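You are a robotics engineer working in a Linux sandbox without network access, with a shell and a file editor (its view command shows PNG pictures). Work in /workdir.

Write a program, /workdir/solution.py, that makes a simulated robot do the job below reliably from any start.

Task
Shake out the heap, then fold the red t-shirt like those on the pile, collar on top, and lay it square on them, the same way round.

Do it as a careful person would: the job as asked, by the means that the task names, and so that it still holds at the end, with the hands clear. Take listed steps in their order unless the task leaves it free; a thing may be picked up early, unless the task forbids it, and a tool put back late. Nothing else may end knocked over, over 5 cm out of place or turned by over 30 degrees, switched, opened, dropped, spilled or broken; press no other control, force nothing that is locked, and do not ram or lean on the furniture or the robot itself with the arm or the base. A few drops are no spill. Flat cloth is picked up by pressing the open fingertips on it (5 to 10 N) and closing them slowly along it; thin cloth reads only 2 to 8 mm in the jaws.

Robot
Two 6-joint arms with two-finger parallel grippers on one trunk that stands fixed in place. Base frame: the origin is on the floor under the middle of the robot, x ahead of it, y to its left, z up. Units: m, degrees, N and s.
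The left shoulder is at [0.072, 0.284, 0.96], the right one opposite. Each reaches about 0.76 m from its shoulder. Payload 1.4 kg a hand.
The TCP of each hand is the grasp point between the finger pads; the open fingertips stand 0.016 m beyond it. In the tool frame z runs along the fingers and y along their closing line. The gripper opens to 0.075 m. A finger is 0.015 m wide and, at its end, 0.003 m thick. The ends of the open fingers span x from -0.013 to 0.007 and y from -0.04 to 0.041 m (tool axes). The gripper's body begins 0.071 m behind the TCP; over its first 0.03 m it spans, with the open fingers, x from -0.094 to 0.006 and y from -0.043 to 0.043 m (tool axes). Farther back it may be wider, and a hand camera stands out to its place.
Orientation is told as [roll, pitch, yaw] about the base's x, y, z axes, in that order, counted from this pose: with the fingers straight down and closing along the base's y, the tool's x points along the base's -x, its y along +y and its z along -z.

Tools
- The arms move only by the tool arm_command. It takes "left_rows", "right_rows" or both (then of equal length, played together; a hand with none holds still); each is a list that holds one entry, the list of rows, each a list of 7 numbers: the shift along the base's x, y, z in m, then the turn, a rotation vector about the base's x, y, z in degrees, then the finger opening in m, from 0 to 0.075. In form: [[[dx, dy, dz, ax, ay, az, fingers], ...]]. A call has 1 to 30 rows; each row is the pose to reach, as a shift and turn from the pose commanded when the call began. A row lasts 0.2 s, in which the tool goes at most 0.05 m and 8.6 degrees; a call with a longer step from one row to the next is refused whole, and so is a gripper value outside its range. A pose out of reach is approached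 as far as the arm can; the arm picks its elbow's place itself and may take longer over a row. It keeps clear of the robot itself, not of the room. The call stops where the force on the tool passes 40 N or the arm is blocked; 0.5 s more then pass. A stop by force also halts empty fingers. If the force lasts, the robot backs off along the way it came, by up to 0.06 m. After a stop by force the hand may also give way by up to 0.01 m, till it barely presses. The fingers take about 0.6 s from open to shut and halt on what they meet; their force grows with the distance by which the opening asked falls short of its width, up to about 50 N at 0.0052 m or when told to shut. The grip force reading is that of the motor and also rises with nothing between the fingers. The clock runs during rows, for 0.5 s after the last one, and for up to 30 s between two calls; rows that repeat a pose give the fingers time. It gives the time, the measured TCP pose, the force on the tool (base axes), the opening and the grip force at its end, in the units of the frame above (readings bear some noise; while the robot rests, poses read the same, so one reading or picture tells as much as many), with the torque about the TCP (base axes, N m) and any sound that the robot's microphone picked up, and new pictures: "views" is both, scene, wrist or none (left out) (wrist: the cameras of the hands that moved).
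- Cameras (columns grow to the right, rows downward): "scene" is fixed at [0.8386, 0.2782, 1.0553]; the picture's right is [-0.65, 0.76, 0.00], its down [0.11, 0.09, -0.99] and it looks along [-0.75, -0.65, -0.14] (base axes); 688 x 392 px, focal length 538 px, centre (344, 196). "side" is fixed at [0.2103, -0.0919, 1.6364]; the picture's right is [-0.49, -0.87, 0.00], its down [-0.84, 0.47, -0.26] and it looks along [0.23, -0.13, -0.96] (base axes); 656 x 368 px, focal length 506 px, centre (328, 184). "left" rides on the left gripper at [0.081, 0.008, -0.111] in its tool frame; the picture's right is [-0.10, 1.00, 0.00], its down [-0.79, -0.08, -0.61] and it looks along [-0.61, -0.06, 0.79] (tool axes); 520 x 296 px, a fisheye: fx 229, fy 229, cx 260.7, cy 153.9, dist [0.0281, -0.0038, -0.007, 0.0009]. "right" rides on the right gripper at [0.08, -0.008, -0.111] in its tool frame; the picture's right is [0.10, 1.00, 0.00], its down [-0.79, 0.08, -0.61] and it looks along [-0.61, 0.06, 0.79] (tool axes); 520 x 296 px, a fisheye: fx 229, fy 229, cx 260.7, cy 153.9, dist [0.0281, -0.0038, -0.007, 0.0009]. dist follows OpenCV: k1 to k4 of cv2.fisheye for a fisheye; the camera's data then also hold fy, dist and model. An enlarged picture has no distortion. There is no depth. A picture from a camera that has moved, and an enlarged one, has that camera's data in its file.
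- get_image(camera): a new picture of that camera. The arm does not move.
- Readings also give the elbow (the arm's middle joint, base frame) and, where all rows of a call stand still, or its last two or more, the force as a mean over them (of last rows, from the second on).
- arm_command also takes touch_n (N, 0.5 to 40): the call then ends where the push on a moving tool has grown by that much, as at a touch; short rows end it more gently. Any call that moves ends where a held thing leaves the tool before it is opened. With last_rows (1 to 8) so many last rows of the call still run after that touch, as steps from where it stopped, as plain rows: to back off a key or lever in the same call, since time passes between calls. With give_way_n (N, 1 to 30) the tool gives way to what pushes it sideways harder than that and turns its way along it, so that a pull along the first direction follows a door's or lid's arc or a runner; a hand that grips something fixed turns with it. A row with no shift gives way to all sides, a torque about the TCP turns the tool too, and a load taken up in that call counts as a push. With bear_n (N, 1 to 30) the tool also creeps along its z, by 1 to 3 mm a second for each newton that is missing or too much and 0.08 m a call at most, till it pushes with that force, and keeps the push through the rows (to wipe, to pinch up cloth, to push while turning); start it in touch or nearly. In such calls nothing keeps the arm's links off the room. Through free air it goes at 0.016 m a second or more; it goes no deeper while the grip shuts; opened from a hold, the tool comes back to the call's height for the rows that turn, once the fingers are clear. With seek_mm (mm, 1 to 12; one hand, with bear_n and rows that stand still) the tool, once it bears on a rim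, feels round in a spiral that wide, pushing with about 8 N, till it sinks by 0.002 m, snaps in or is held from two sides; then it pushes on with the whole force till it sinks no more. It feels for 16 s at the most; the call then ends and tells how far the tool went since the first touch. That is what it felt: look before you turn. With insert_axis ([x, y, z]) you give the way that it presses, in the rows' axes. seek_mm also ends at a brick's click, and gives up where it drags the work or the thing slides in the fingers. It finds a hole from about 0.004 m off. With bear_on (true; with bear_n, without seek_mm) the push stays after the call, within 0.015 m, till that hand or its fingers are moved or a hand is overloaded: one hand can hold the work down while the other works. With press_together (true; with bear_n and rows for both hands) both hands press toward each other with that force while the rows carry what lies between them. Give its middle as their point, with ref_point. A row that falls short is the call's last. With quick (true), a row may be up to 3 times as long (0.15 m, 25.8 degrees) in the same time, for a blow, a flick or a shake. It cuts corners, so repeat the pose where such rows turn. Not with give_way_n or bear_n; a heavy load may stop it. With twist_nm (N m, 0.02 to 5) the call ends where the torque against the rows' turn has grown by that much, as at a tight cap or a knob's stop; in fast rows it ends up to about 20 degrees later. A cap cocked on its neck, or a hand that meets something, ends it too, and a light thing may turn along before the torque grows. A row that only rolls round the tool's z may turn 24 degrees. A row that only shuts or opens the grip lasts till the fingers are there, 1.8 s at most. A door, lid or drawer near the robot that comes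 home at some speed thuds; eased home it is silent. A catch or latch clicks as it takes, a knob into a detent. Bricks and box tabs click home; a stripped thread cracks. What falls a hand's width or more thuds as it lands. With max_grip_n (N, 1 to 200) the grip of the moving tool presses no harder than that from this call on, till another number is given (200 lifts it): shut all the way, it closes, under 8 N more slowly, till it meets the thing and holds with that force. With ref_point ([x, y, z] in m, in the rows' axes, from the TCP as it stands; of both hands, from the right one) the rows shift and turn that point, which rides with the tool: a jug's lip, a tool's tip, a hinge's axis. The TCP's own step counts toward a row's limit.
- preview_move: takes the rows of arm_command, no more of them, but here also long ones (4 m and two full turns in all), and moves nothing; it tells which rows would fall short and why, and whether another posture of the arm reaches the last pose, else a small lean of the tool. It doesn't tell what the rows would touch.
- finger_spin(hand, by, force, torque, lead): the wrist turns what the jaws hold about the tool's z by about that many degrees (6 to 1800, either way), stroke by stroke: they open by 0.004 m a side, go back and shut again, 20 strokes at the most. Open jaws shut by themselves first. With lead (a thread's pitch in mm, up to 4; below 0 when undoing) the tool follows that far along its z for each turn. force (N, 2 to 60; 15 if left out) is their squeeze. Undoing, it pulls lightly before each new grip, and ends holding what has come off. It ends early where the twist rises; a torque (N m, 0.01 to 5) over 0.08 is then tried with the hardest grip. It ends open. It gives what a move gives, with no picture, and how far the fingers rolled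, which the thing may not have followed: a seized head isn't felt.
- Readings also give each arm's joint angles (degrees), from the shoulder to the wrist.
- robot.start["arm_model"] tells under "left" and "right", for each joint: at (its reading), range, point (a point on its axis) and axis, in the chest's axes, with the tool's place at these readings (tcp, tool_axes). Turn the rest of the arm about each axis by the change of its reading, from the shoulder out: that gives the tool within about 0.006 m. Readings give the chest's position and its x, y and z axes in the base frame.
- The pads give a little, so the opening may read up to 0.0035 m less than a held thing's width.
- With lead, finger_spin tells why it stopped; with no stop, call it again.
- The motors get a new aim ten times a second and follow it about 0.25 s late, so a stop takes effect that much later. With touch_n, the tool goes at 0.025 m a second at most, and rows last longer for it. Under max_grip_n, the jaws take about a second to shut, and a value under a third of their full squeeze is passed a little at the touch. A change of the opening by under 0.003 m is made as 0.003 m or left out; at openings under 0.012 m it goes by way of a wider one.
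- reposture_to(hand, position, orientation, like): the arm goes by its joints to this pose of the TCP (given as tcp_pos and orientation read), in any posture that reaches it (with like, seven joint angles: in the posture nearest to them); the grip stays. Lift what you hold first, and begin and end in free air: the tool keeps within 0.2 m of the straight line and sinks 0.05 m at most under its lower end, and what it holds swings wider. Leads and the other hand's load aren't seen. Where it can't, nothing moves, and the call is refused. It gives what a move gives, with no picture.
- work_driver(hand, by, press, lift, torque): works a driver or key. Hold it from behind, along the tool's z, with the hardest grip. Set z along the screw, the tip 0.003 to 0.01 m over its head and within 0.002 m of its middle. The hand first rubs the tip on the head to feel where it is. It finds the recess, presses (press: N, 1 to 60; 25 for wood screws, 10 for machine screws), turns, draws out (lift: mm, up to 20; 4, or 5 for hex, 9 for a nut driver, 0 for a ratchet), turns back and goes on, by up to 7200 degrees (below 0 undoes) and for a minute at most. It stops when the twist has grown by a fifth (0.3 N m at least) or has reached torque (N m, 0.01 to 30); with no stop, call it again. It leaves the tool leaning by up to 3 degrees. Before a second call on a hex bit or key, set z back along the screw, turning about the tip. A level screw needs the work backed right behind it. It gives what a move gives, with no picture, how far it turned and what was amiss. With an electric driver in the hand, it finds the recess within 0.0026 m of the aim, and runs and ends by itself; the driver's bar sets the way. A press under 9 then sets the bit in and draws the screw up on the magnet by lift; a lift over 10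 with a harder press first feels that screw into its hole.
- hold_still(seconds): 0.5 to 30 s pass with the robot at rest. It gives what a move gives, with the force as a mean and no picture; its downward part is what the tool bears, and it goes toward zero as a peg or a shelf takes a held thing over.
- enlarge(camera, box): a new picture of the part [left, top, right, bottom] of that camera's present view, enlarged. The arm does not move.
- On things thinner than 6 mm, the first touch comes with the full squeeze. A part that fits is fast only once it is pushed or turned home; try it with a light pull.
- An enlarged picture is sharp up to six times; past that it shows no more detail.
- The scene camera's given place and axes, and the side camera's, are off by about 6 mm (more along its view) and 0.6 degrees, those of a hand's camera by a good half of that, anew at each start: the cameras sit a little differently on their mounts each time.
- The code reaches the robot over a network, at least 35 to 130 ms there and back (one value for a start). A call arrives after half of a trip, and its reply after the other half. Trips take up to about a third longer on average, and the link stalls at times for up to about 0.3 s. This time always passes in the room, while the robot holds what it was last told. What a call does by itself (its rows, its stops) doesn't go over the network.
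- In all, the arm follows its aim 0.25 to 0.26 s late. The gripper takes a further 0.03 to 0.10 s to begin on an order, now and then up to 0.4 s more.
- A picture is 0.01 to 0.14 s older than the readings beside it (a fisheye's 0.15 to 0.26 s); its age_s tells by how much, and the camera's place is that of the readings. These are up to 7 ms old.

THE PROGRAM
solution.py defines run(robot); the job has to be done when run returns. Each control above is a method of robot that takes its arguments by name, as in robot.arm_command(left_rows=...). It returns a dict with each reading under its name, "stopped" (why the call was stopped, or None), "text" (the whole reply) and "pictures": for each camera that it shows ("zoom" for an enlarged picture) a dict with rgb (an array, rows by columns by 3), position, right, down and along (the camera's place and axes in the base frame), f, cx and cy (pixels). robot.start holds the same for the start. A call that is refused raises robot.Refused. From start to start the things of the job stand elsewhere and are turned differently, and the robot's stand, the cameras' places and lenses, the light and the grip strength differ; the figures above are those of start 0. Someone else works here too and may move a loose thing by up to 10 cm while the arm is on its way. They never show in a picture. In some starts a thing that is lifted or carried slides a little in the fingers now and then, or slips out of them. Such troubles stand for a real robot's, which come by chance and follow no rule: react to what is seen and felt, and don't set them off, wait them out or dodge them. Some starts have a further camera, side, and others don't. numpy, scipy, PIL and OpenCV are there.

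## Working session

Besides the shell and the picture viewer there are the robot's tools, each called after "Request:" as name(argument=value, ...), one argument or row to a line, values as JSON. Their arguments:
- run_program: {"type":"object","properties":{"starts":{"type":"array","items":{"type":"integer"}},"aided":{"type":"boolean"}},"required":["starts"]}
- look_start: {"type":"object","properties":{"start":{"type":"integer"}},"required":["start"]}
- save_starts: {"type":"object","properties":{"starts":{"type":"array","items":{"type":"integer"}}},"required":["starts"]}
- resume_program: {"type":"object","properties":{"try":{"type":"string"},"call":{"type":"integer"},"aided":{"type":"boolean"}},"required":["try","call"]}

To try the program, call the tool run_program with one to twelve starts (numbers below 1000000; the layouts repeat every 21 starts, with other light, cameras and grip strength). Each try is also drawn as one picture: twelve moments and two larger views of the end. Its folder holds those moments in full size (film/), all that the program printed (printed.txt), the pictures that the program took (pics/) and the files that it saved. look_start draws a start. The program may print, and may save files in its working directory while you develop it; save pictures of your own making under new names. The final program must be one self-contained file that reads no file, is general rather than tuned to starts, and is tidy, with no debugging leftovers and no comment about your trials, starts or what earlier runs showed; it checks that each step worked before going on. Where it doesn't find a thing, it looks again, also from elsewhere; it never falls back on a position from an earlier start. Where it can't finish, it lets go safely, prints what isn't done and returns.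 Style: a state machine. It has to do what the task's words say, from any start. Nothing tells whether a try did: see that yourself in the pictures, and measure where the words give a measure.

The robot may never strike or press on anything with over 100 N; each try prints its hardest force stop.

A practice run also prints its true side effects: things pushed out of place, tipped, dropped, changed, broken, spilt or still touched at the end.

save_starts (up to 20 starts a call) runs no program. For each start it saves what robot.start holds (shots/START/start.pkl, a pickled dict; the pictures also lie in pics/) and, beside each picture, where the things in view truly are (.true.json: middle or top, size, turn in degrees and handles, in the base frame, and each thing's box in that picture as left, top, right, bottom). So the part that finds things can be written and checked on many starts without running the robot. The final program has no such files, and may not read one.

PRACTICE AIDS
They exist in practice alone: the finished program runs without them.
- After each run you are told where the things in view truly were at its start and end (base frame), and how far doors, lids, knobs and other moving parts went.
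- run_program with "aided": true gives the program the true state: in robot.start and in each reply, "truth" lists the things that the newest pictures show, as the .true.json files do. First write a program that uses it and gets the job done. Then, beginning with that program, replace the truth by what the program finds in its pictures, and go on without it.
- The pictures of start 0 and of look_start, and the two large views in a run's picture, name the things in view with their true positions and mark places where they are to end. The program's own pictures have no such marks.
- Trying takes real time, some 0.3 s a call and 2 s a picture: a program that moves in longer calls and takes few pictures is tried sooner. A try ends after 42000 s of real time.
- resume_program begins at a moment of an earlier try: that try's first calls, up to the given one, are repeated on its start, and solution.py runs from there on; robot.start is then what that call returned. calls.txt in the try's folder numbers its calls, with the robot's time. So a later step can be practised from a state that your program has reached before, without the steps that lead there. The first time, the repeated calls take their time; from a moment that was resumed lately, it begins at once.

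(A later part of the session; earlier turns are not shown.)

```bash
cd /workdir; cat solution.py
```

```text
import sys; sys.path.insert(0,'/workdir/src')
from harness import *
prog.MOST_VISITS.update(inspect_shirt=7,fetch_pile=7,return_pile=8,stack=2)
class J(Job):
    def face_up(self,cloth):
        r=Job.face_up(self,cloth); c=self.arms.robot.T['red t-shirt']['own_corners']; t=c[0][1]>c[1][1]
        log('    face_up',r,'true',t); return t
    def give_up(self,state): raise Stop
_f=Spread.fling
def fling(s,x,turned_over=False):
    if start_no() in(44,47,49,54,45) and not turned_over and s.arms.robot.job.hem_shakes==1: s.shake()
    _f(s,x,turned_over)
Spread.fling=fling
def run(robot):
    go(robot,minutes=115,cls=J,peek=True)
```

```bash
cd /workdir; cat src/p1_geom.py src/p2_arms.py
```

```text
"""Shake out a red t-shirt, fold it like those on the pile and lay it on them."""
from collections import Counter

import cv2
import numpy as np
from scipy.ndimage import map_coordinates
from scipy.optimize import least_squares
from scipy.spatial.transform import Rotation

HANDS = ('left', 'right')
TABLE_Z, TABLE_THICKNESS = 0.74, 0.03
UP = np.array([0., 0., 1.])


class Trouble(Exception):
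    """A step did not work; the message says how."""


# ---------------------------------------------------------------- geometry

def rx(a):
    c, s = np.cos(np.radians(a)), np.sin(np.radians(a))
    return np.array([[1, 0, 0], [0, c, -s], [0, s, c]])


def ry(a):
    c, s = np.cos(np.radians(a)), np.sin(np.radians(a))
    return np.array([[c, 0, s], [0, 1, 0], [-s, 0, c]])


def rz(a):
    c, s = np.cos(np.radians(a)), np.sin(np.radians(a))
    return np.array([[c, -s, 0], [s, c, 0], [0, 0, 1]])


def to_rotvec(R):
    return Rotation.from_matrix(R).as_rotvec(degrees=True)


def from_rotvec(v):
    return Rotation.from_rotvec(v, degrees=True).as_matrix()


def heading(v):
    return np.degrees(np.arctan2(v[..., 1], v[..., 0]))


def wrap(a, period=360):
    return (a + period / 2) % period - period / 2


def unit(v):
    return v / np.linalg.norm(v, axis=-1, keepdims=True)


def turned(vectors, angles):
    c, s = np.cos(np.radians(angles)), np.sin(np.radians(angles))
    return np.stack([c * vectors[..., 0] - s * vectors[..., 1], s * vectors[..., 0] + c * vectors[..., 1]], -1)


def towards(angle):
    return turned(np.array([1., 0.]), angle)


def at_height(xy, z):
    xy = np.asarray(xy, float)[..., :2]
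    return np.concatenate([xy, np.full(xy.shape[:-1] + (1,), z)], -1)


class Frame:
    """A place and heading on the table: u runs along the heading, v to its left."""

    def __init__(self, x, y, angle):
        self.origin, self.angle = np.array([x, y], float), float(angle)
        self.axes, self.place = rz(angle)[:2, :2], np.array([x, y, angle], float)

    def world(self, uv):
        return self.origin + np.asarray(uv, float) @ self.axes.T

    def local(self, xy):
        return (np.asarray(xy, float)[..., :2] - self.origin) @ self.axes

    def moved(self, uv, turn=0.):
        return Frame(*self.world(uv), self.angle + turn)


# -------------------------------------------------------------- kinematics

DOWN = np.diag([-1., 1., -1.])
SIDE = {'left': 1., 'right': -1.}
BASE = {'left': np.array([0.06, 0.3, 0.96]), 'right': np.array([0.06, -0.3, 0.96])}
UPPER_ARM, FOREARM, FOREARM_RISE, WRIST_LINK = 0.264, 0.245, 0.06, 0.074
WRIST_TO_TCP = np.array([0.044, 0., 0.1663])
TCP_TO_CAMERA = np.array([0.081, 0., -0.111])
TRUNK_FRONT, TRUNK_TOP = 0.165, 0.93
FINGERTIP = 0.016
JOINT_LOW = np.array([-148., -88., 18., -88., 2., -118.])
JOINT_HIGH = np.array([173., 118., 175., 88., 178., 118.])


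def tool(yaw=0., lean=0., roll=0.):
    """Fingers down, leaned towards the heading `yaw`, closing across it unless rolled."""
    return rz(yaw) @ ry(-lean) @ rz(roll) @ DOWN


def forward(hand, q):
    s = -SIDE[hand]
    R = rz(s * q[0])
    p = BASE[hand] + R @ [0.02, 0, 0]
    R = R @ ry(q[1])
    p = p + R @ [0, 0, UPPER_ARM]
    R = R @ ry(q[2] - 90)
    p = p + R @ [FOREARM, 0, FOREARM_RISE]
    R = R @ ry(q[3] - 90)
    p = p + R @ [0, 0, -WRIST_LINK]
    R = R @ rx(-s * (q[4] - 90)) @ rz(-s * q[5]) @ DOWN
    return p + R @ WRIST_TO_TCP, R


def inverse(hand, p, R):
    s = -SIDE[hand]
    w = p - R @ WRIST_TO_TCP - BASE[hand]
    azimuth = heading(w)
    M = rz(-azimuth) @ R @ DOWN
    pitch = np.arctan2(M[0, 2], M[2, 2])
    swing = np.degrees(np.arcsin(np.clip(-M[1, 2], -1, 1)))
    roll = np.degrees(np.arctan2(M[1, 0], M[1, 1]))
    x = np.hypot(w[0], w[1]) - 0.02 + WRIST_LINK * np.sin(pitch)
    z = w[2] + WRIST_LINK * np.cos(pitch)
    fore = np.hypot(FOREARM, FOREARM_RISE)
    c = (x * x + z * z - UPPER_ARM ** 2 - fore ** 2) / (2 * UPPER_ARM * fore)
    if abs(c) > 1:
        return None
    bend = np.arccos(c)
    q2 = np.degrees(np.arctan2(x, z) - np.arctan2(fore * np.sin(bend), UPPER_ARM + fore * c))
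    q3 = np.degrees(bend + np.arctan2(FOREARM_RISE, FOREARM))
    return np.array([s * azimuth, q2, q3, np.degrees(pitch) - q2 - q3 + 180, 90 - s * swing, -s * roll])


def slack(hand, p, R):
    """Degrees left to the nearest joint limit; negative when the pose is out of reach."""
    q = inverse(hand, np.asarray(p, float), R)
    return -99. if q is None else min((q - JOINT_LOW).min(), (JOINT_HIGH - q).min())


def within_reach(hand, p, R, most=0.06):
    """The pose itself or, if it lies just beyond the arm's reach, the nearest one towards the shoulder."""
    inward = unit(BASE[hand] - p + R @ WRIST_TO_TCP)
    for distance in np.arange(0, most, 0.002):
        if inverse(hand, p + (distance - 0.003) * inward, R) is not None and slack(hand, p + distance * inward, R) > 0.5:
            return p + distance * inward, R
    return p, R


def clear_of_trunk(p, R):
    """Whether the hand's camera and wrist stay in front of the trunk."""
    return min((p + R @ TCP_TO_CAMERA)[0] - 0.02, (p - R @ WRIST_TO_TCP)[0] - 0.03) > TRUNK_FRONT


def read_pose(reply, hand):
    turn = Rotation.from_euler('xyz', reply[hand + '_orientation'], degrees=True)
    return np.array(reply[hand + '_tcp_pos']), turn.as_matrix() @ DOWN


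def leaning(hand, p, yaw=0., lean=0., roll=0.):
    """The pose at p, within reach, whose lean and roll are nearest to the wished ones."""
    p = np.array(p, float)
    rolls = np.linspace(roll, 0, 1 + int(abs(roll) / 8))
    for _, t, r in sorted((abs(t - lean) + abs(r - roll) / 2, t, r) for t in range(-30, 111, 2) for r in rolls):
        R = tool(yaw, t, r)
        if slack(hand, p, R) > 4 and (p[2] > TRUNK_TOP or clear_of_trunk(p, R)):
            return p, R
    raise Trouble(f'the {hand} hand cannot reach {np.round(p, 2)}')


# ------------------------------------------------------------------ motion

class Arms:
    """Keeps the commanded poses and sends rows to the robot."""

    def __init__(self, robot):
        self.robot, self.reply = robot, robot.start
        self.aim = {h: read_pose(self.reply, h) for h in HANDS}
        self.opening = {h: self.width(h) if self.width(h) > 0.015 else 0. for h in HANDS}
        self.in_step, self.deeper = True, {h: 0. for h in HANDS}

    def width(self, hand):
        return min(self.reply[hand + '_gripper_width'], 0.075)

    def holds(self, hand):
        return self.opening[hand] == 0 and self.width(hand) > 0.0008

    def path(self, *hands):
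        return Path(self, hands or HANDS)

    def play(self, rows, views=None, **options):
        count = len(next(iter(rows.values())))
        for first in range(0, count, 30):
            part = {h: r[first:first + 30] for h, r in rows.items()}
            arguments = {h + '_rows': [[[*map(float, p - self.aim[h][0]), *map(float, to_rotvec(R @ self.aim[h][1].T)),
                                         float(opening)] for p, R, opening in r]] for h, r in part.items()}
            if views and first + 30 >= count:
                arguments['views'] = views
            try:
                self.reply = self.robot.arm_command(**arguments, **options)
            except self.robot.Refused as refusal:
                raise Trouble(f'a move was refused: {refusal}')
            short = next((line for line in self.reply['text'].splitlines() if 'out of reach' in line), None)
            cut = self.reply['stopped'] or short
            if 'touch_n' in options and cut and "row's line" in cut:
                self.aim.update({h: self._reached(h, r[-1][0]) for h, r in part.items()})
                break
            for h, r in part.items():
                self.aim[h] = read_pose(self.reply, h) if cut else r[-1][:2]
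                self.opening[h] = r[-1][2] if not cut else self.width(h) if self.width(h) > 0.015 else 0.
            if cut:
                self.in_step &= not short
                raise Trouble(cut)
        return self.reply

    def _reached(self, hand, goal):
        """The commanded pose after a touch has ended a straight move to the goal."""
        start, R = self.aim[hand]
        way = unit(goal - start)
        return start + way * (way @ (read_pose(self.reply, hand)[0] - start)), R

    def get_in_step(self):
        """After a move fell short, the commanded poses are known only roughly: set them anew."""
        if not self.in_step:
            for hand, (p, R) in self.aim.items():
                angles = Rotation.from_matrix(R @ DOWN).as_euler('xyz', degrees=True)
                try:
                    self.reply = self.robot.reposture_to(hand=hand, position=p.tolist(), orientation=angles.tolist(),
                                                         like=self.reply[hand + '_joint angles'])
                except self.robot.Refused:
                    self.aim[hand] = read_pose(self.reply, hand)
            self.in_step = True


class Path:
    """Rows for one or both hands, put together stretch by stretch."""

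    def __init__(self, arms, hands):
        self.arms, self.rows = arms, {h: [] for h in hands}
        self.at, self.opening = dict(arms.aim), dict(arms.opening)

    @staticmethod
    def _between(hand, start, goal, count, by_joints):
        """Poses along the straight line or, if so wished or that leaves the reach, along the joints' way."""
        steps = np.arange(1, count + 1) / count
        turn = to_rotvec(goal[1] @ start[1].T)
        line = [within_reach(hand, start[0] + (goal[0] - start[0]) * s, from_rotvec(turn * s) @ start[1]) for s in steps]
        a, b = inverse(hand, *start), inverse(hand, *goal)
        if a is None or b is None or not by_joints and all(slack(hand, *pose) > 0.4 for pose in line):
            return line
        return [forward(hand, a + (b - a) * s) for s in steps]

    def to(self, goals, step=0.047, turn=8.3, rows=1, by_joints=False, opening=None):
        """Move the given hands together, in as few rows as the step and turn per row allow."""
        goals = {h: within_reach(h, np.array(g[0], float), g[1], 0.15) for h, g in goals.items()}
        while True:
            poses = {h: self._between(h, self.at[h], g, rows, by_joints) for h, g in goals.items()}
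            need = max([max(np.linalg.norm(b[0] - a[0]) / step, np.linalg.norm(to_rotvec(b[1] @ a[1].T)) / turn)
                        for h in poses for a, b in zip([self.at[h]] + poses[h], poses[h])], default=0)
            if need <= 1 or rows > 90:
                break
            rows = max(rows + 1, int(rows * need))
        for h in self.rows:
            begin = self.opening[h]
            if h in goals:
                self.at[h] = goals[h]
                self.opening[h] = begin if opening is None else opening
            widths = np.linspace(begin, self.opening[h], rows + 1)[1:]
            self.rows[h] += [(*pose, w) for pose, w in zip(poses.get(h, [self.at[h]] * rows), widths)]
        return self

    def by(self, shift, hands=None, **how):
        return self.to({h: (self.at[h][0] + shift, self.at[h][1]) for h in hands or self.rows}, **how)

    def wait(self, rows=1):
        return self.to({}, rows=rows)

    def fingers(self, opening, hands=None):
        """Set the opening for the rows that follow."""
        self.opening.update({h: opening for h in hands or self.rows})
        return self

    def run(self, **options):
        rows, self.rows = self.rows, {h: [] for h in self.rows}
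        reply = self.arms.play(rows, **options)
        self.at, self.opening = dict(self.arms.aim), dict(self.arms.opening)
        return reply
```

```bash
cd /workdir; cat src/p3_cam.py src/p4_things.py
```

```text
# ----------------------------------------------------------------- cameras

class View:
    """A picture with its camera, which may be turned about the fingertips to correct it."""

    def __init__(self, picture, hand, reply):
        self.picture, self.rgb, self.hand, self.reply = picture, picture['rgb'], hand, reply
        self.pivot, R = read_pose(reply, hand)
        azimuth = heading(self.pivot - R @ WRIST_TO_TCP - BASE[hand])
        pitch_axis = rz(azimuth)[:, 1]
        self.wrist_axes = np.array([pitch_axis, unit(np.cross(pitch_axis, R[:, 2])), R[:, 2]]).T
        self.clear = clear_of_hand(picture, reply[hand + '_gripper_width'])
        self.correct(np.zeros(3))

    def correct(self, turn, shift=0.):
        c, R = self.picture, from_rotvec(turn)
        self.turn, self.shift = turn, shift
        self.position = self.pivot + R @ (c['position'] - self.pivot) + shift
        self.axes = R @ np.array([c['right'], c['down'], c['along']]).T
        return self

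    def _distort(self, angle):
        k, a = self.picture['dist'], angle * angle
        return 1 + a * (k[0] + a * (k[1] + a * (k[2] + a * k[3])))

    def project(self, points):
        c = self.picture
        x, y, z = np.moveaxis((np.asarray(points, float) - self.position) @ self.axes, -1, 0)
        if 'dist' in c:
            r = np.hypot(x, y) + 1e-12
            angle = np.arctan2(r, z)
            scale = angle * self._distort(np.minimum(angle, 1.4)) / r
        else:
            scale = 1 / np.maximum(z, 1e-6)
        return np.stack([c['cx'] + c['f'] * scale * x, c['cy'] + c.get('fy', c['f']) * scale * y], -1)

    def rays(self, pixels):
        c = self.picture
        x = (pixels[..., 0] - c['cx']) / c['f']
        y = (pixels[..., 1] - c['cy']) / c.get('fy', c['f'])
        z = np.ones_like(x)
        if 'dist' in c:
            angle = r = np.hypot(x, y) + 1e-12
            for _ in range(6):
                angle = r / self._distort(angle)
            z = r / np.tan(angle)
        return unit(np.stack([x, y, z], -1)) @ self.axes.T

    def on_plane(self, pixels, z):
        d = self.rays(np.asarray(pixels, float))
        return self.position + d * ((z - self.position[2]) / d[..., 2])[..., None]


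def sample(image, pixels, order=1):
    return map_coordinates(image, pixels.reshape(-1, 2).T[::-1], order=order).reshape(pixels.shape[:-1])


def clear_of_hand(picture, opening):
    """Mask of the pixels that neither the gripper nor the lens's rim covers."""
    mask = np.zeros(picture['rgb'].shape[:2], np.uint8)
    if 'dist' not in picture:
        return mask + 1
    cv2.circle(mask, (260, 154), 250, 1, -1)
    mask[:2] = mask[-2:] = 0
    for s in (-1, 1):
        finger = np.array([(-14, 108), (14, 108), (100, 215), (100, 296), (-14, 296)], float)
        finger[:, 0] = 260 + s * (finger[:, 0] + 760 * opening)
        cv2.fillPoly(mask, [finger.astype(np.int32)], 0)
    mask[212:, 130:395] = 0
    return mask


def table_colour(view):
    """The table top's colour as this camera shows it."""
    pixels = view.project(at_height(np.mgrid[0.42:0.8:0.02, -0.9:0.28:0.02].reshape(2, -1).T, TABLE_Z))
    pixels = pixels[sample(view.clear, pixels, 0) > 0].astype(int)
    colours = view.rgb[pixels[:, 1], pixels[:, 0]].astype(float)
    return np.median(colours[colours[:, 2] >= np.median(colours[:, 2])], 0) if len(colours) > 30 else None


class TableEdges:
    """The table's near edge (0) and left edge (1) as one hand-camera view shows them."""

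    INWARD = np.array([[1., 0, 0], [0, -1, 0]])

    def __init__(self, view, white):
        self.view = view
        rgb = cv2.GaussianBlur(view.rgb.astype(np.float32), (0, 0), 0.9) / white
        light = rgb.mean(2)
        likeness = light - 1.5 * (rgb.max(2) - rgb.min(2))
        self.likeness = np.minimum(likeness / np.percentile(likeness[view.clear > 0], 85), 1.2)
        self.on_table = np.clip((self.likeness - 0.5) / 0.15, 0, 1) * view.clear
        self.rays = [np.zeros((0, 3))] * 2

    def _line(self, edge, offset, span, slope, count):
        """Pixels along an edge and the pixel directions that lead onto the table."""
        along = np.linspace(*span, count)
        across = np.asarray(offset)[..., None] + np.asarray(slope)[..., None] * (along - np.mean(span))
        along = np.broadcast_to(along, across.shape)
        points = at_height(np.stack([along, across] if edge else [across, along], -1), TABLE_Z)
        pixels = self.view.project(points)
        normal = unit(np.gradient(pixels, axis=-2))[..., ::-1] * [1, -1]
        inward = self.view.project(points + 0.003 * self.INWARD[edge]) - pixels
        return pixels, normal * np.sign((normal * inward).sum(-1, keepdims=True))

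    def search(self, edge, limits, span, most_slope):
        """Find the edge among the lines within these limits; returns its offset, or None."""
        offset, slope = np.meshgrid(np.arange(*limits, 0.003), np.arange(-most_slope, most_slope, 0.008))
        pixels, inward = self._line(edge, offset, span, slope, 50)
        inner, outer = pixels + 2.5 * inward, pixels - 2.5 * inward
        step = np.clip(sample(self.likeness, inner) - sample(self.likeness, outer), 0, 0.25)
        weight = sample(self.on_table, inner) * sample(self.on_table, pixels + 10 * inward)
        strength = (step * weight * sample(self.view.clear, outer, 0)).mean(-1)
        best = np.unravel_index(strength.argmax(), strength.shape)
        if strength[best] > 0.035:
            self._trace(edge, *self._line(edge, offset[best], span, slope[best], 100))
            return offset[best]

    def _trace(self, edge, pixels, inward):
        """Keep the rays through the steepest steps close to a line."""
        s = np.arange(-4.5, 4.51, 0.5)
        across = pixels[:, None] + s[:, None] * inward[:, None]
        profile = sample(self.likeness, across)
        step = profile[:, 4:] - profile[:, :-4]
        rows, best = np.arange(len(step)), step.argmax(1).clip(1, step.shape[1] - 2)
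        a, b, c = (step[rows, best + i] for i in (-1, 0, 1))
        found = pixels + (s[2:-2][best] + 0.25 * (a - c) / np.minimum(a - 2 * b + c, -1e-6))[:, None] * inward
        good = (b > 0.06) & (b >= a) & (b >= c) & (sample(self.view.clear, across, 0).min(1) > 0)
        self.rays[edge] = self.view.rays(found[good & (sample(self.on_table, across[:, -1]) > 0.5)]) @ self.view.axes

    def misfit(self, corner):
        """How far, in pixels, the traced edges lie off those through the table's corner.

        From in front of the table, the lower edge of its top may have been traced instead of the upper one.
        """
        def off(edge, z):
            normal = unit(np.cross(at_height(corner, z) - self.view.position, np.cross(self.INWARD[edge], UP)))
            return self.rays[edge] @ self.view.axes.T @ normal * self.view.picture['f']

        upper, lower = off(0, TABLE_Z), off(0, TABLE_Z - TABLE_THICKNESS * (self.view.position[0] < corner[0]))
        return np.r_[np.where(abs(upper) < abs(lower), upper, lower), off(1, TABLE_Z)]


def robust_fit(misfits, priors, start):
    """Least squares that lets go of outliers among the misfits (pixels)."""
    x = np.array(start, float)
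    for scale in (4., 0.7):
        def errors(y):
            m = misfits(y)
            return np.r_[0.5 * np.sign(m) * np.sqrt(np.log1p((m / scale) ** 2)), priors(y)]
        x = least_squares(errors, x, max_nfev=30).x
    misfits(x)
    return x


class Eyes:
    """Takes hand-camera pictures and corrects their cameras by the table's edges.

    The hands are truly turned a few degrees off their readings, about the fingertips.
    """

    def __init__(self, robot):
        self.robot = robot
        self.wrist_error = {h: np.zeros(3) for h in HANDS}
        self.white, self.corner, self.seen = {}, None, []

    def view(self, reply, hand):
        view = View(reply['pictures'][hand], hand, reply)
        return view.correct(view.wrist_axes @ self.wrist_error[hand])

    def calibrate(self, reply):
        """Add this reply's pictures to those that fix the table's near left corner and the wrists' errors."""
        for hand in HANDS:
            if hand in reply['pictures']:
                view = self.view(reply, hand)
                white = self.white.get(hand, table_colour(view))
                if white is not None:
                    self.white[hand] = white
                    self.seen.append(TableEdges(view, white))
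                    self._find_edges(self.seen[-1], 0.05)
        if self.corner is None:
            return False

        def misfits(x):
            for edges, own in zip(self.seen, x[8:].reshape(-1, 6)):
                wrist = x[2:8].reshape(2, 3)[HANDS.index(edges.view.hand)]
                edges.view.correct(edges.view.wrist_axes @ wrist + own[:3], own[3:] / 1000)
            return np.concatenate([edges.misfit(self.corner + x[:2] / 1000) for edges in self.seen])

        spread = np.r_[100, 100, [2.5, 1.5, 3.5] * 2, [0.7, 0.7, 0.7, 3, 3, 3] * len(self.seen)]
        x = robust_fit(misfits, lambda x: x / spread,
                       np.r_[0, 0, self.wrist_error['left'], self.wrist_error['right'], np.zeros(6 * len(self.seen))])
        self.corner = self.corner + x[:2] / 1000
        self.wrist_error = dict(zip(HANDS, x[2:8].reshape(2, 3)))
        return True

    def _find_edges(self, edges, doubt):
        y = edges.view.position[1]
        half = 1.6 * (edges.view.position[2] - TABLE_Z)
        span = max(y - half, -0.95), min(y + half, 0.28)
        if self.corner is None:
            near = edges.search(0, (0.12, 0.55), span, 0.16)
            left = near and edges.search(1, (0.15, 0.6), (near + 0.04, near + 0.45), 0.16)
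            self.corner = np.array([near, left]) if left else None
        else:
            near, left = self.corner
            doubt_left = doubt * (1 + 2 * abs(left - y))
            edges.search(0, (near - doubt, near + doubt), span, 3 * doubt)
            edges.search(1, (left - doubt_left, left + doubt_left), (near + 0.02, near + min(half, 0.55)), 3 * doubt)

    def survey(self, reply, hand):
        """A view from afar, set right by the table's edges in it."""
        view = self.view(reply, hand)
        edges, turn = TableEdges(view, self.white[hand]), view.turn
        self._find_edges(edges, 0.03)

        def misfits(x):
            view.correct(turn + x[:3], x[3:] / 1000)
            return edges.misfit(self.corner)

        robust_fit(misfits, lambda x: x / [0.8, 0.8, 0.8, 3, 3, 3], np.zeros(6))
        return view

    def enlarged(self, view, points):
        """A sharper picture of these points from the camera that took the view."""
        pixels = view.project(points)
        size = view.rgb.shape[1::-1]
        low = np.clip(pixels.min(0), 0, np.subtract(size, 24))
        high = np.clip(pixels.max(0), low + 24, size)
        picture = self.robot.enlarge(camera=view.hand, box=[int(v) for v in (*low, *high)])['pictures']['zoom']
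        return View(picture, view.hand, view.reply).correct(view.turn, view.shift)

    def top(self, view, z, box=None, cell=0.002):
        near, left = self.corner
        return TopView(view, self.white[view.hand], z, box or (near - 0.08, near + 0.78, left - 1.38, left + 0.04), cell)


class TopView:
    """A picture redrawn as a map of the plane at height z: rows run along x, columns along y."""

    def __init__(self, view, white, z, box, cell):
        self.view, self.z, self.cell, self.origin = view, z, cell, np.array([box[0], box[2]])
        self.points = np.moveaxis(np.mgrid[box[0]:box[1]:cell, box[2]:box[3]:cell], 0, -1)
        pixels = view.project(at_height(self.points, z)).astype(np.float32)
        self.rgb = (cv2.remap(view.rgb, pixels, None, cv2.INTER_CUBIC) + 3.) / (white + 3)
        self.clear = cv2.remap(view.clear, pixels, None, cv2.INTER_NEAREST) > 0
        r, g, b = np.moveaxis(np.log(cv2.GaussianBlur(self.rgb, (0, 0), 1.)), -1, 0)
        self.hue, self.chroma = np.degrees(np.arctan2(g - b, r - g)), np.hypot(g - b, r - g)

    def coloured(self, hues, chroma):
        mask = (self.hue > hues[0]) & (self.hue < hues[1]) & (self.chroma > chroma) & (self.rgb.max(2) > 0.15)
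        return cv2.morphologyEx((mask & self.clear).astype(np.uint8), cv2.MORPH_OPEN, np.ones((3, 3), np.uint8))

    def outline(self, mask):
        """The outline of the largest patch, as points on the table, and its area."""
        contours = cv2.findContours(mask, cv2.RETR_EXTERNAL, cv2.CHAIN_APPROX_NONE)[0]
        if not contours:
            return np.zeros((0, 2)), 0.
        contour = max(contours, key=cv2.contourArea)
        return self.origin + contour[:, 0, ::-1] * self.cell, cv2.contourArea(contour) * self.cell ** 2

    def in_sight(self, points):
        """Which of the points lie well within what the camera sees."""
        return self.value(cv2.erode(self.clear.astype(np.uint8), np.ones((5, 5))), points, 0) > 0

    def value(self, image, points, order=1):
        return sample(image, ((points - self.origin) / self.cell)[..., ::-1], order)


# ---------------------------------------------------------- tray and pile

RED = (-15, 30), 0.33
CARDBOARD = (34, 63), 0.17
TRAY_HEIGHT = 0.055
PILE_HEIGHT, SHIRT_HEIGHT = 0.042, 0.02
PILE_TOP = TABLE_Z + PILE_HEIGHT


class Box(Frame):
    """A rectangle on the table; `half` holds half its length (along u) and half its width."""

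    def __init__(self, x, y, angle, half):
        super().__init__(x, y, angle)
        self.half = np.array(half, float)

    def corners(self):
        return self.world(self.half * [(-1, -1), (1, -1), (1, 1), (-1, 1)])

    def turned_to(self, angle):
        """The same rectangle, described by the one of its four headings nearest to angle."""
        quarters = int(np.round(wrap(angle - self.angle) / 90))
        return Box(*self.origin, wrap(self.angle + 90 * quarters), self.half[::-1] if quarters % 2 else self.half)

    def lengthwise(self, angle):
        """The same rectangle, headed along its longer side and within a right angle of angle."""
        longer = self.angle + (90 if self.half[1] > self.half[0] else 0)
        return self.turned_to(angle + wrap(longer - angle, 180))

    def gap(self, places, half):
        """The clearance to rectangles of this half size at these places (rows of x, y, angle)."""
        offset, angle = self.local(places[..., :2]), places[..., 2] - self.angle
        c, s = abs(np.cos(np.radians(angle)))[..., None], abs(np.sin(np.radians(angle)))[..., None]
        along_own = abs(offset) - self.half - c * half - s * half[::-1]
        along_theirs = abs(turned(offset, -angle)) - half - c * self.half - s * self.half[::-1]
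        return np.maximum(along_own, along_theirs).max(-1)


def outside(polygon, points):
    """Signed distance of points from a convex, anticlockwise polygon."""
    normals = unit(np.roll(polygon, -1, 0) - polygon)[:, ::-1] * [1, -1]
    return ((points[:, None] - polygon) * normals).sum(-1).max(1)


def fit_box(top, mask, depth, tolerance):
    """The upright box, with its top in the map's plane, that has the mask's outline; None if there is none."""
    outline, area = top.outline(cv2.morphologyEx(mask, cv2.MORPH_CLOSE, np.ones((5, 5), np.uint8)))
    if area < 0.02:
        return None
    (x, y), size, angle = cv2.minAreaRect(outline.astype(np.float32))
    seen = top.in_sight(outline)
    if seen.mean() < 0.85:
        return None
    eye = top.view.position
    shrink = (eye[2] - top.z) / (eye[2] - top.z + depth)

    def errors(p):
        rim = Box(*p[:3], p[3:]).corners()
        hull = np.vstack([rim, eye[:2] + (rim - eye[:2]) * shrink])
        return outside(hull[cv2.convexHull(hull.astype(np.float32), returnPoints=False)[:, 0]], outline[seen][::2])

    fit = least_squares(errors, [x, y, angle, size[0] / 2, size[1] / 2], loss='cauchy', f_scale=0.003,
                        x_scale=[1, 1, 400, 1, 1])
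    return Box(*fit.x[:3], fit.x[3:]) if np.percentile(abs(fit.fun), 70) < tolerance and min(fit.x[3:]) > 0.06 else None


def find_tray(eyes, view):
    top = eyes.top(view, TABLE_Z + TRAY_HEIGHT)
    return fit_box(top, top.coloured(*CARDBOARD), TRAY_HEIGHT, 0.005)


def pile_mask(top):
    """Cloth that is neither red nor the colour of cardboard."""
    return top.coloured((65, 181), 0.25) | top.coloured((-181, -60), 0.2)


def find_pile(eyes, view):
    top = eyes.top(view, PILE_TOP - 0.005)
    return fit_box(top, pile_mask(top), PILE_HEIGHT - 0.01, 0.008)


def find_stack(eyes, view):
    """The pile with the red shirt on it."""
    top = eyes.top(view, PILE_TOP + SHIRT_HEIGHT / 2)
    return fit_box(top, pile_mask(top) | top.coloured(*RED), PILE_HEIGHT + SHIRT_HEIGHT / 2 - 0.005, 0.012)


def find_parcel(eyes, view, z):
    """The folded red shirt, where it lies at height z."""
    top = eyes.top(view, z + SHIRT_HEIGHT * 0.7)
    return fit_box(top, top.coloured(*RED), SHIRT_HEIGHT / 2, 0.012)


def neckline(eyes, view, neck, z):
    """How clearly the round seam of a collar's front stands out from the cloth's grain.

    The frame `neck` lies in the middle of the shirt's upper edge and heads away from its body.
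    """
    zoom = eyes.enlarged(view, at_height(neck.world([(0.01, -0.08), (0.01, 0.08), (-0.11, -0.08), (-0.11, 0.08)]), z))
    x, y = neck.origin
    top = eyes.top(zoom, z, (x - 0.15, x + 0.15, y - 0.15, y + 0.15), 0.0005)
    shade = np.log(top.rgb.mean(2)).astype(np.float32)
    seams = cv2.GaussianBlur(shade, (0, 0), 7) - cv2.GaussianBlur(shade, (0, 0), 2)
    u, v, radius = (a[..., None] for a in np.mgrid[-0.085:-0.045:0.001, -0.014:0.0141:0.002, 0.045:0.066:0.005])
    around = np.radians(np.linspace(-55, 55, 60))

    def darkness(bend):
        rise = 1 - np.cos(around)
        arcs = np.stack([u + radius * (rise if bend > 0 else rise.max() - rise), v + radius * np.sin(around)], -1)
        return np.percentile(top.value(seams, neck.world(arcs)), 35, axis=-1)

    like_a_collar, the_other_way = darkness(1), darkness(-1)
    return (like_a_collar.max() - the_other_way.mean()) / the_other_way.std()
```

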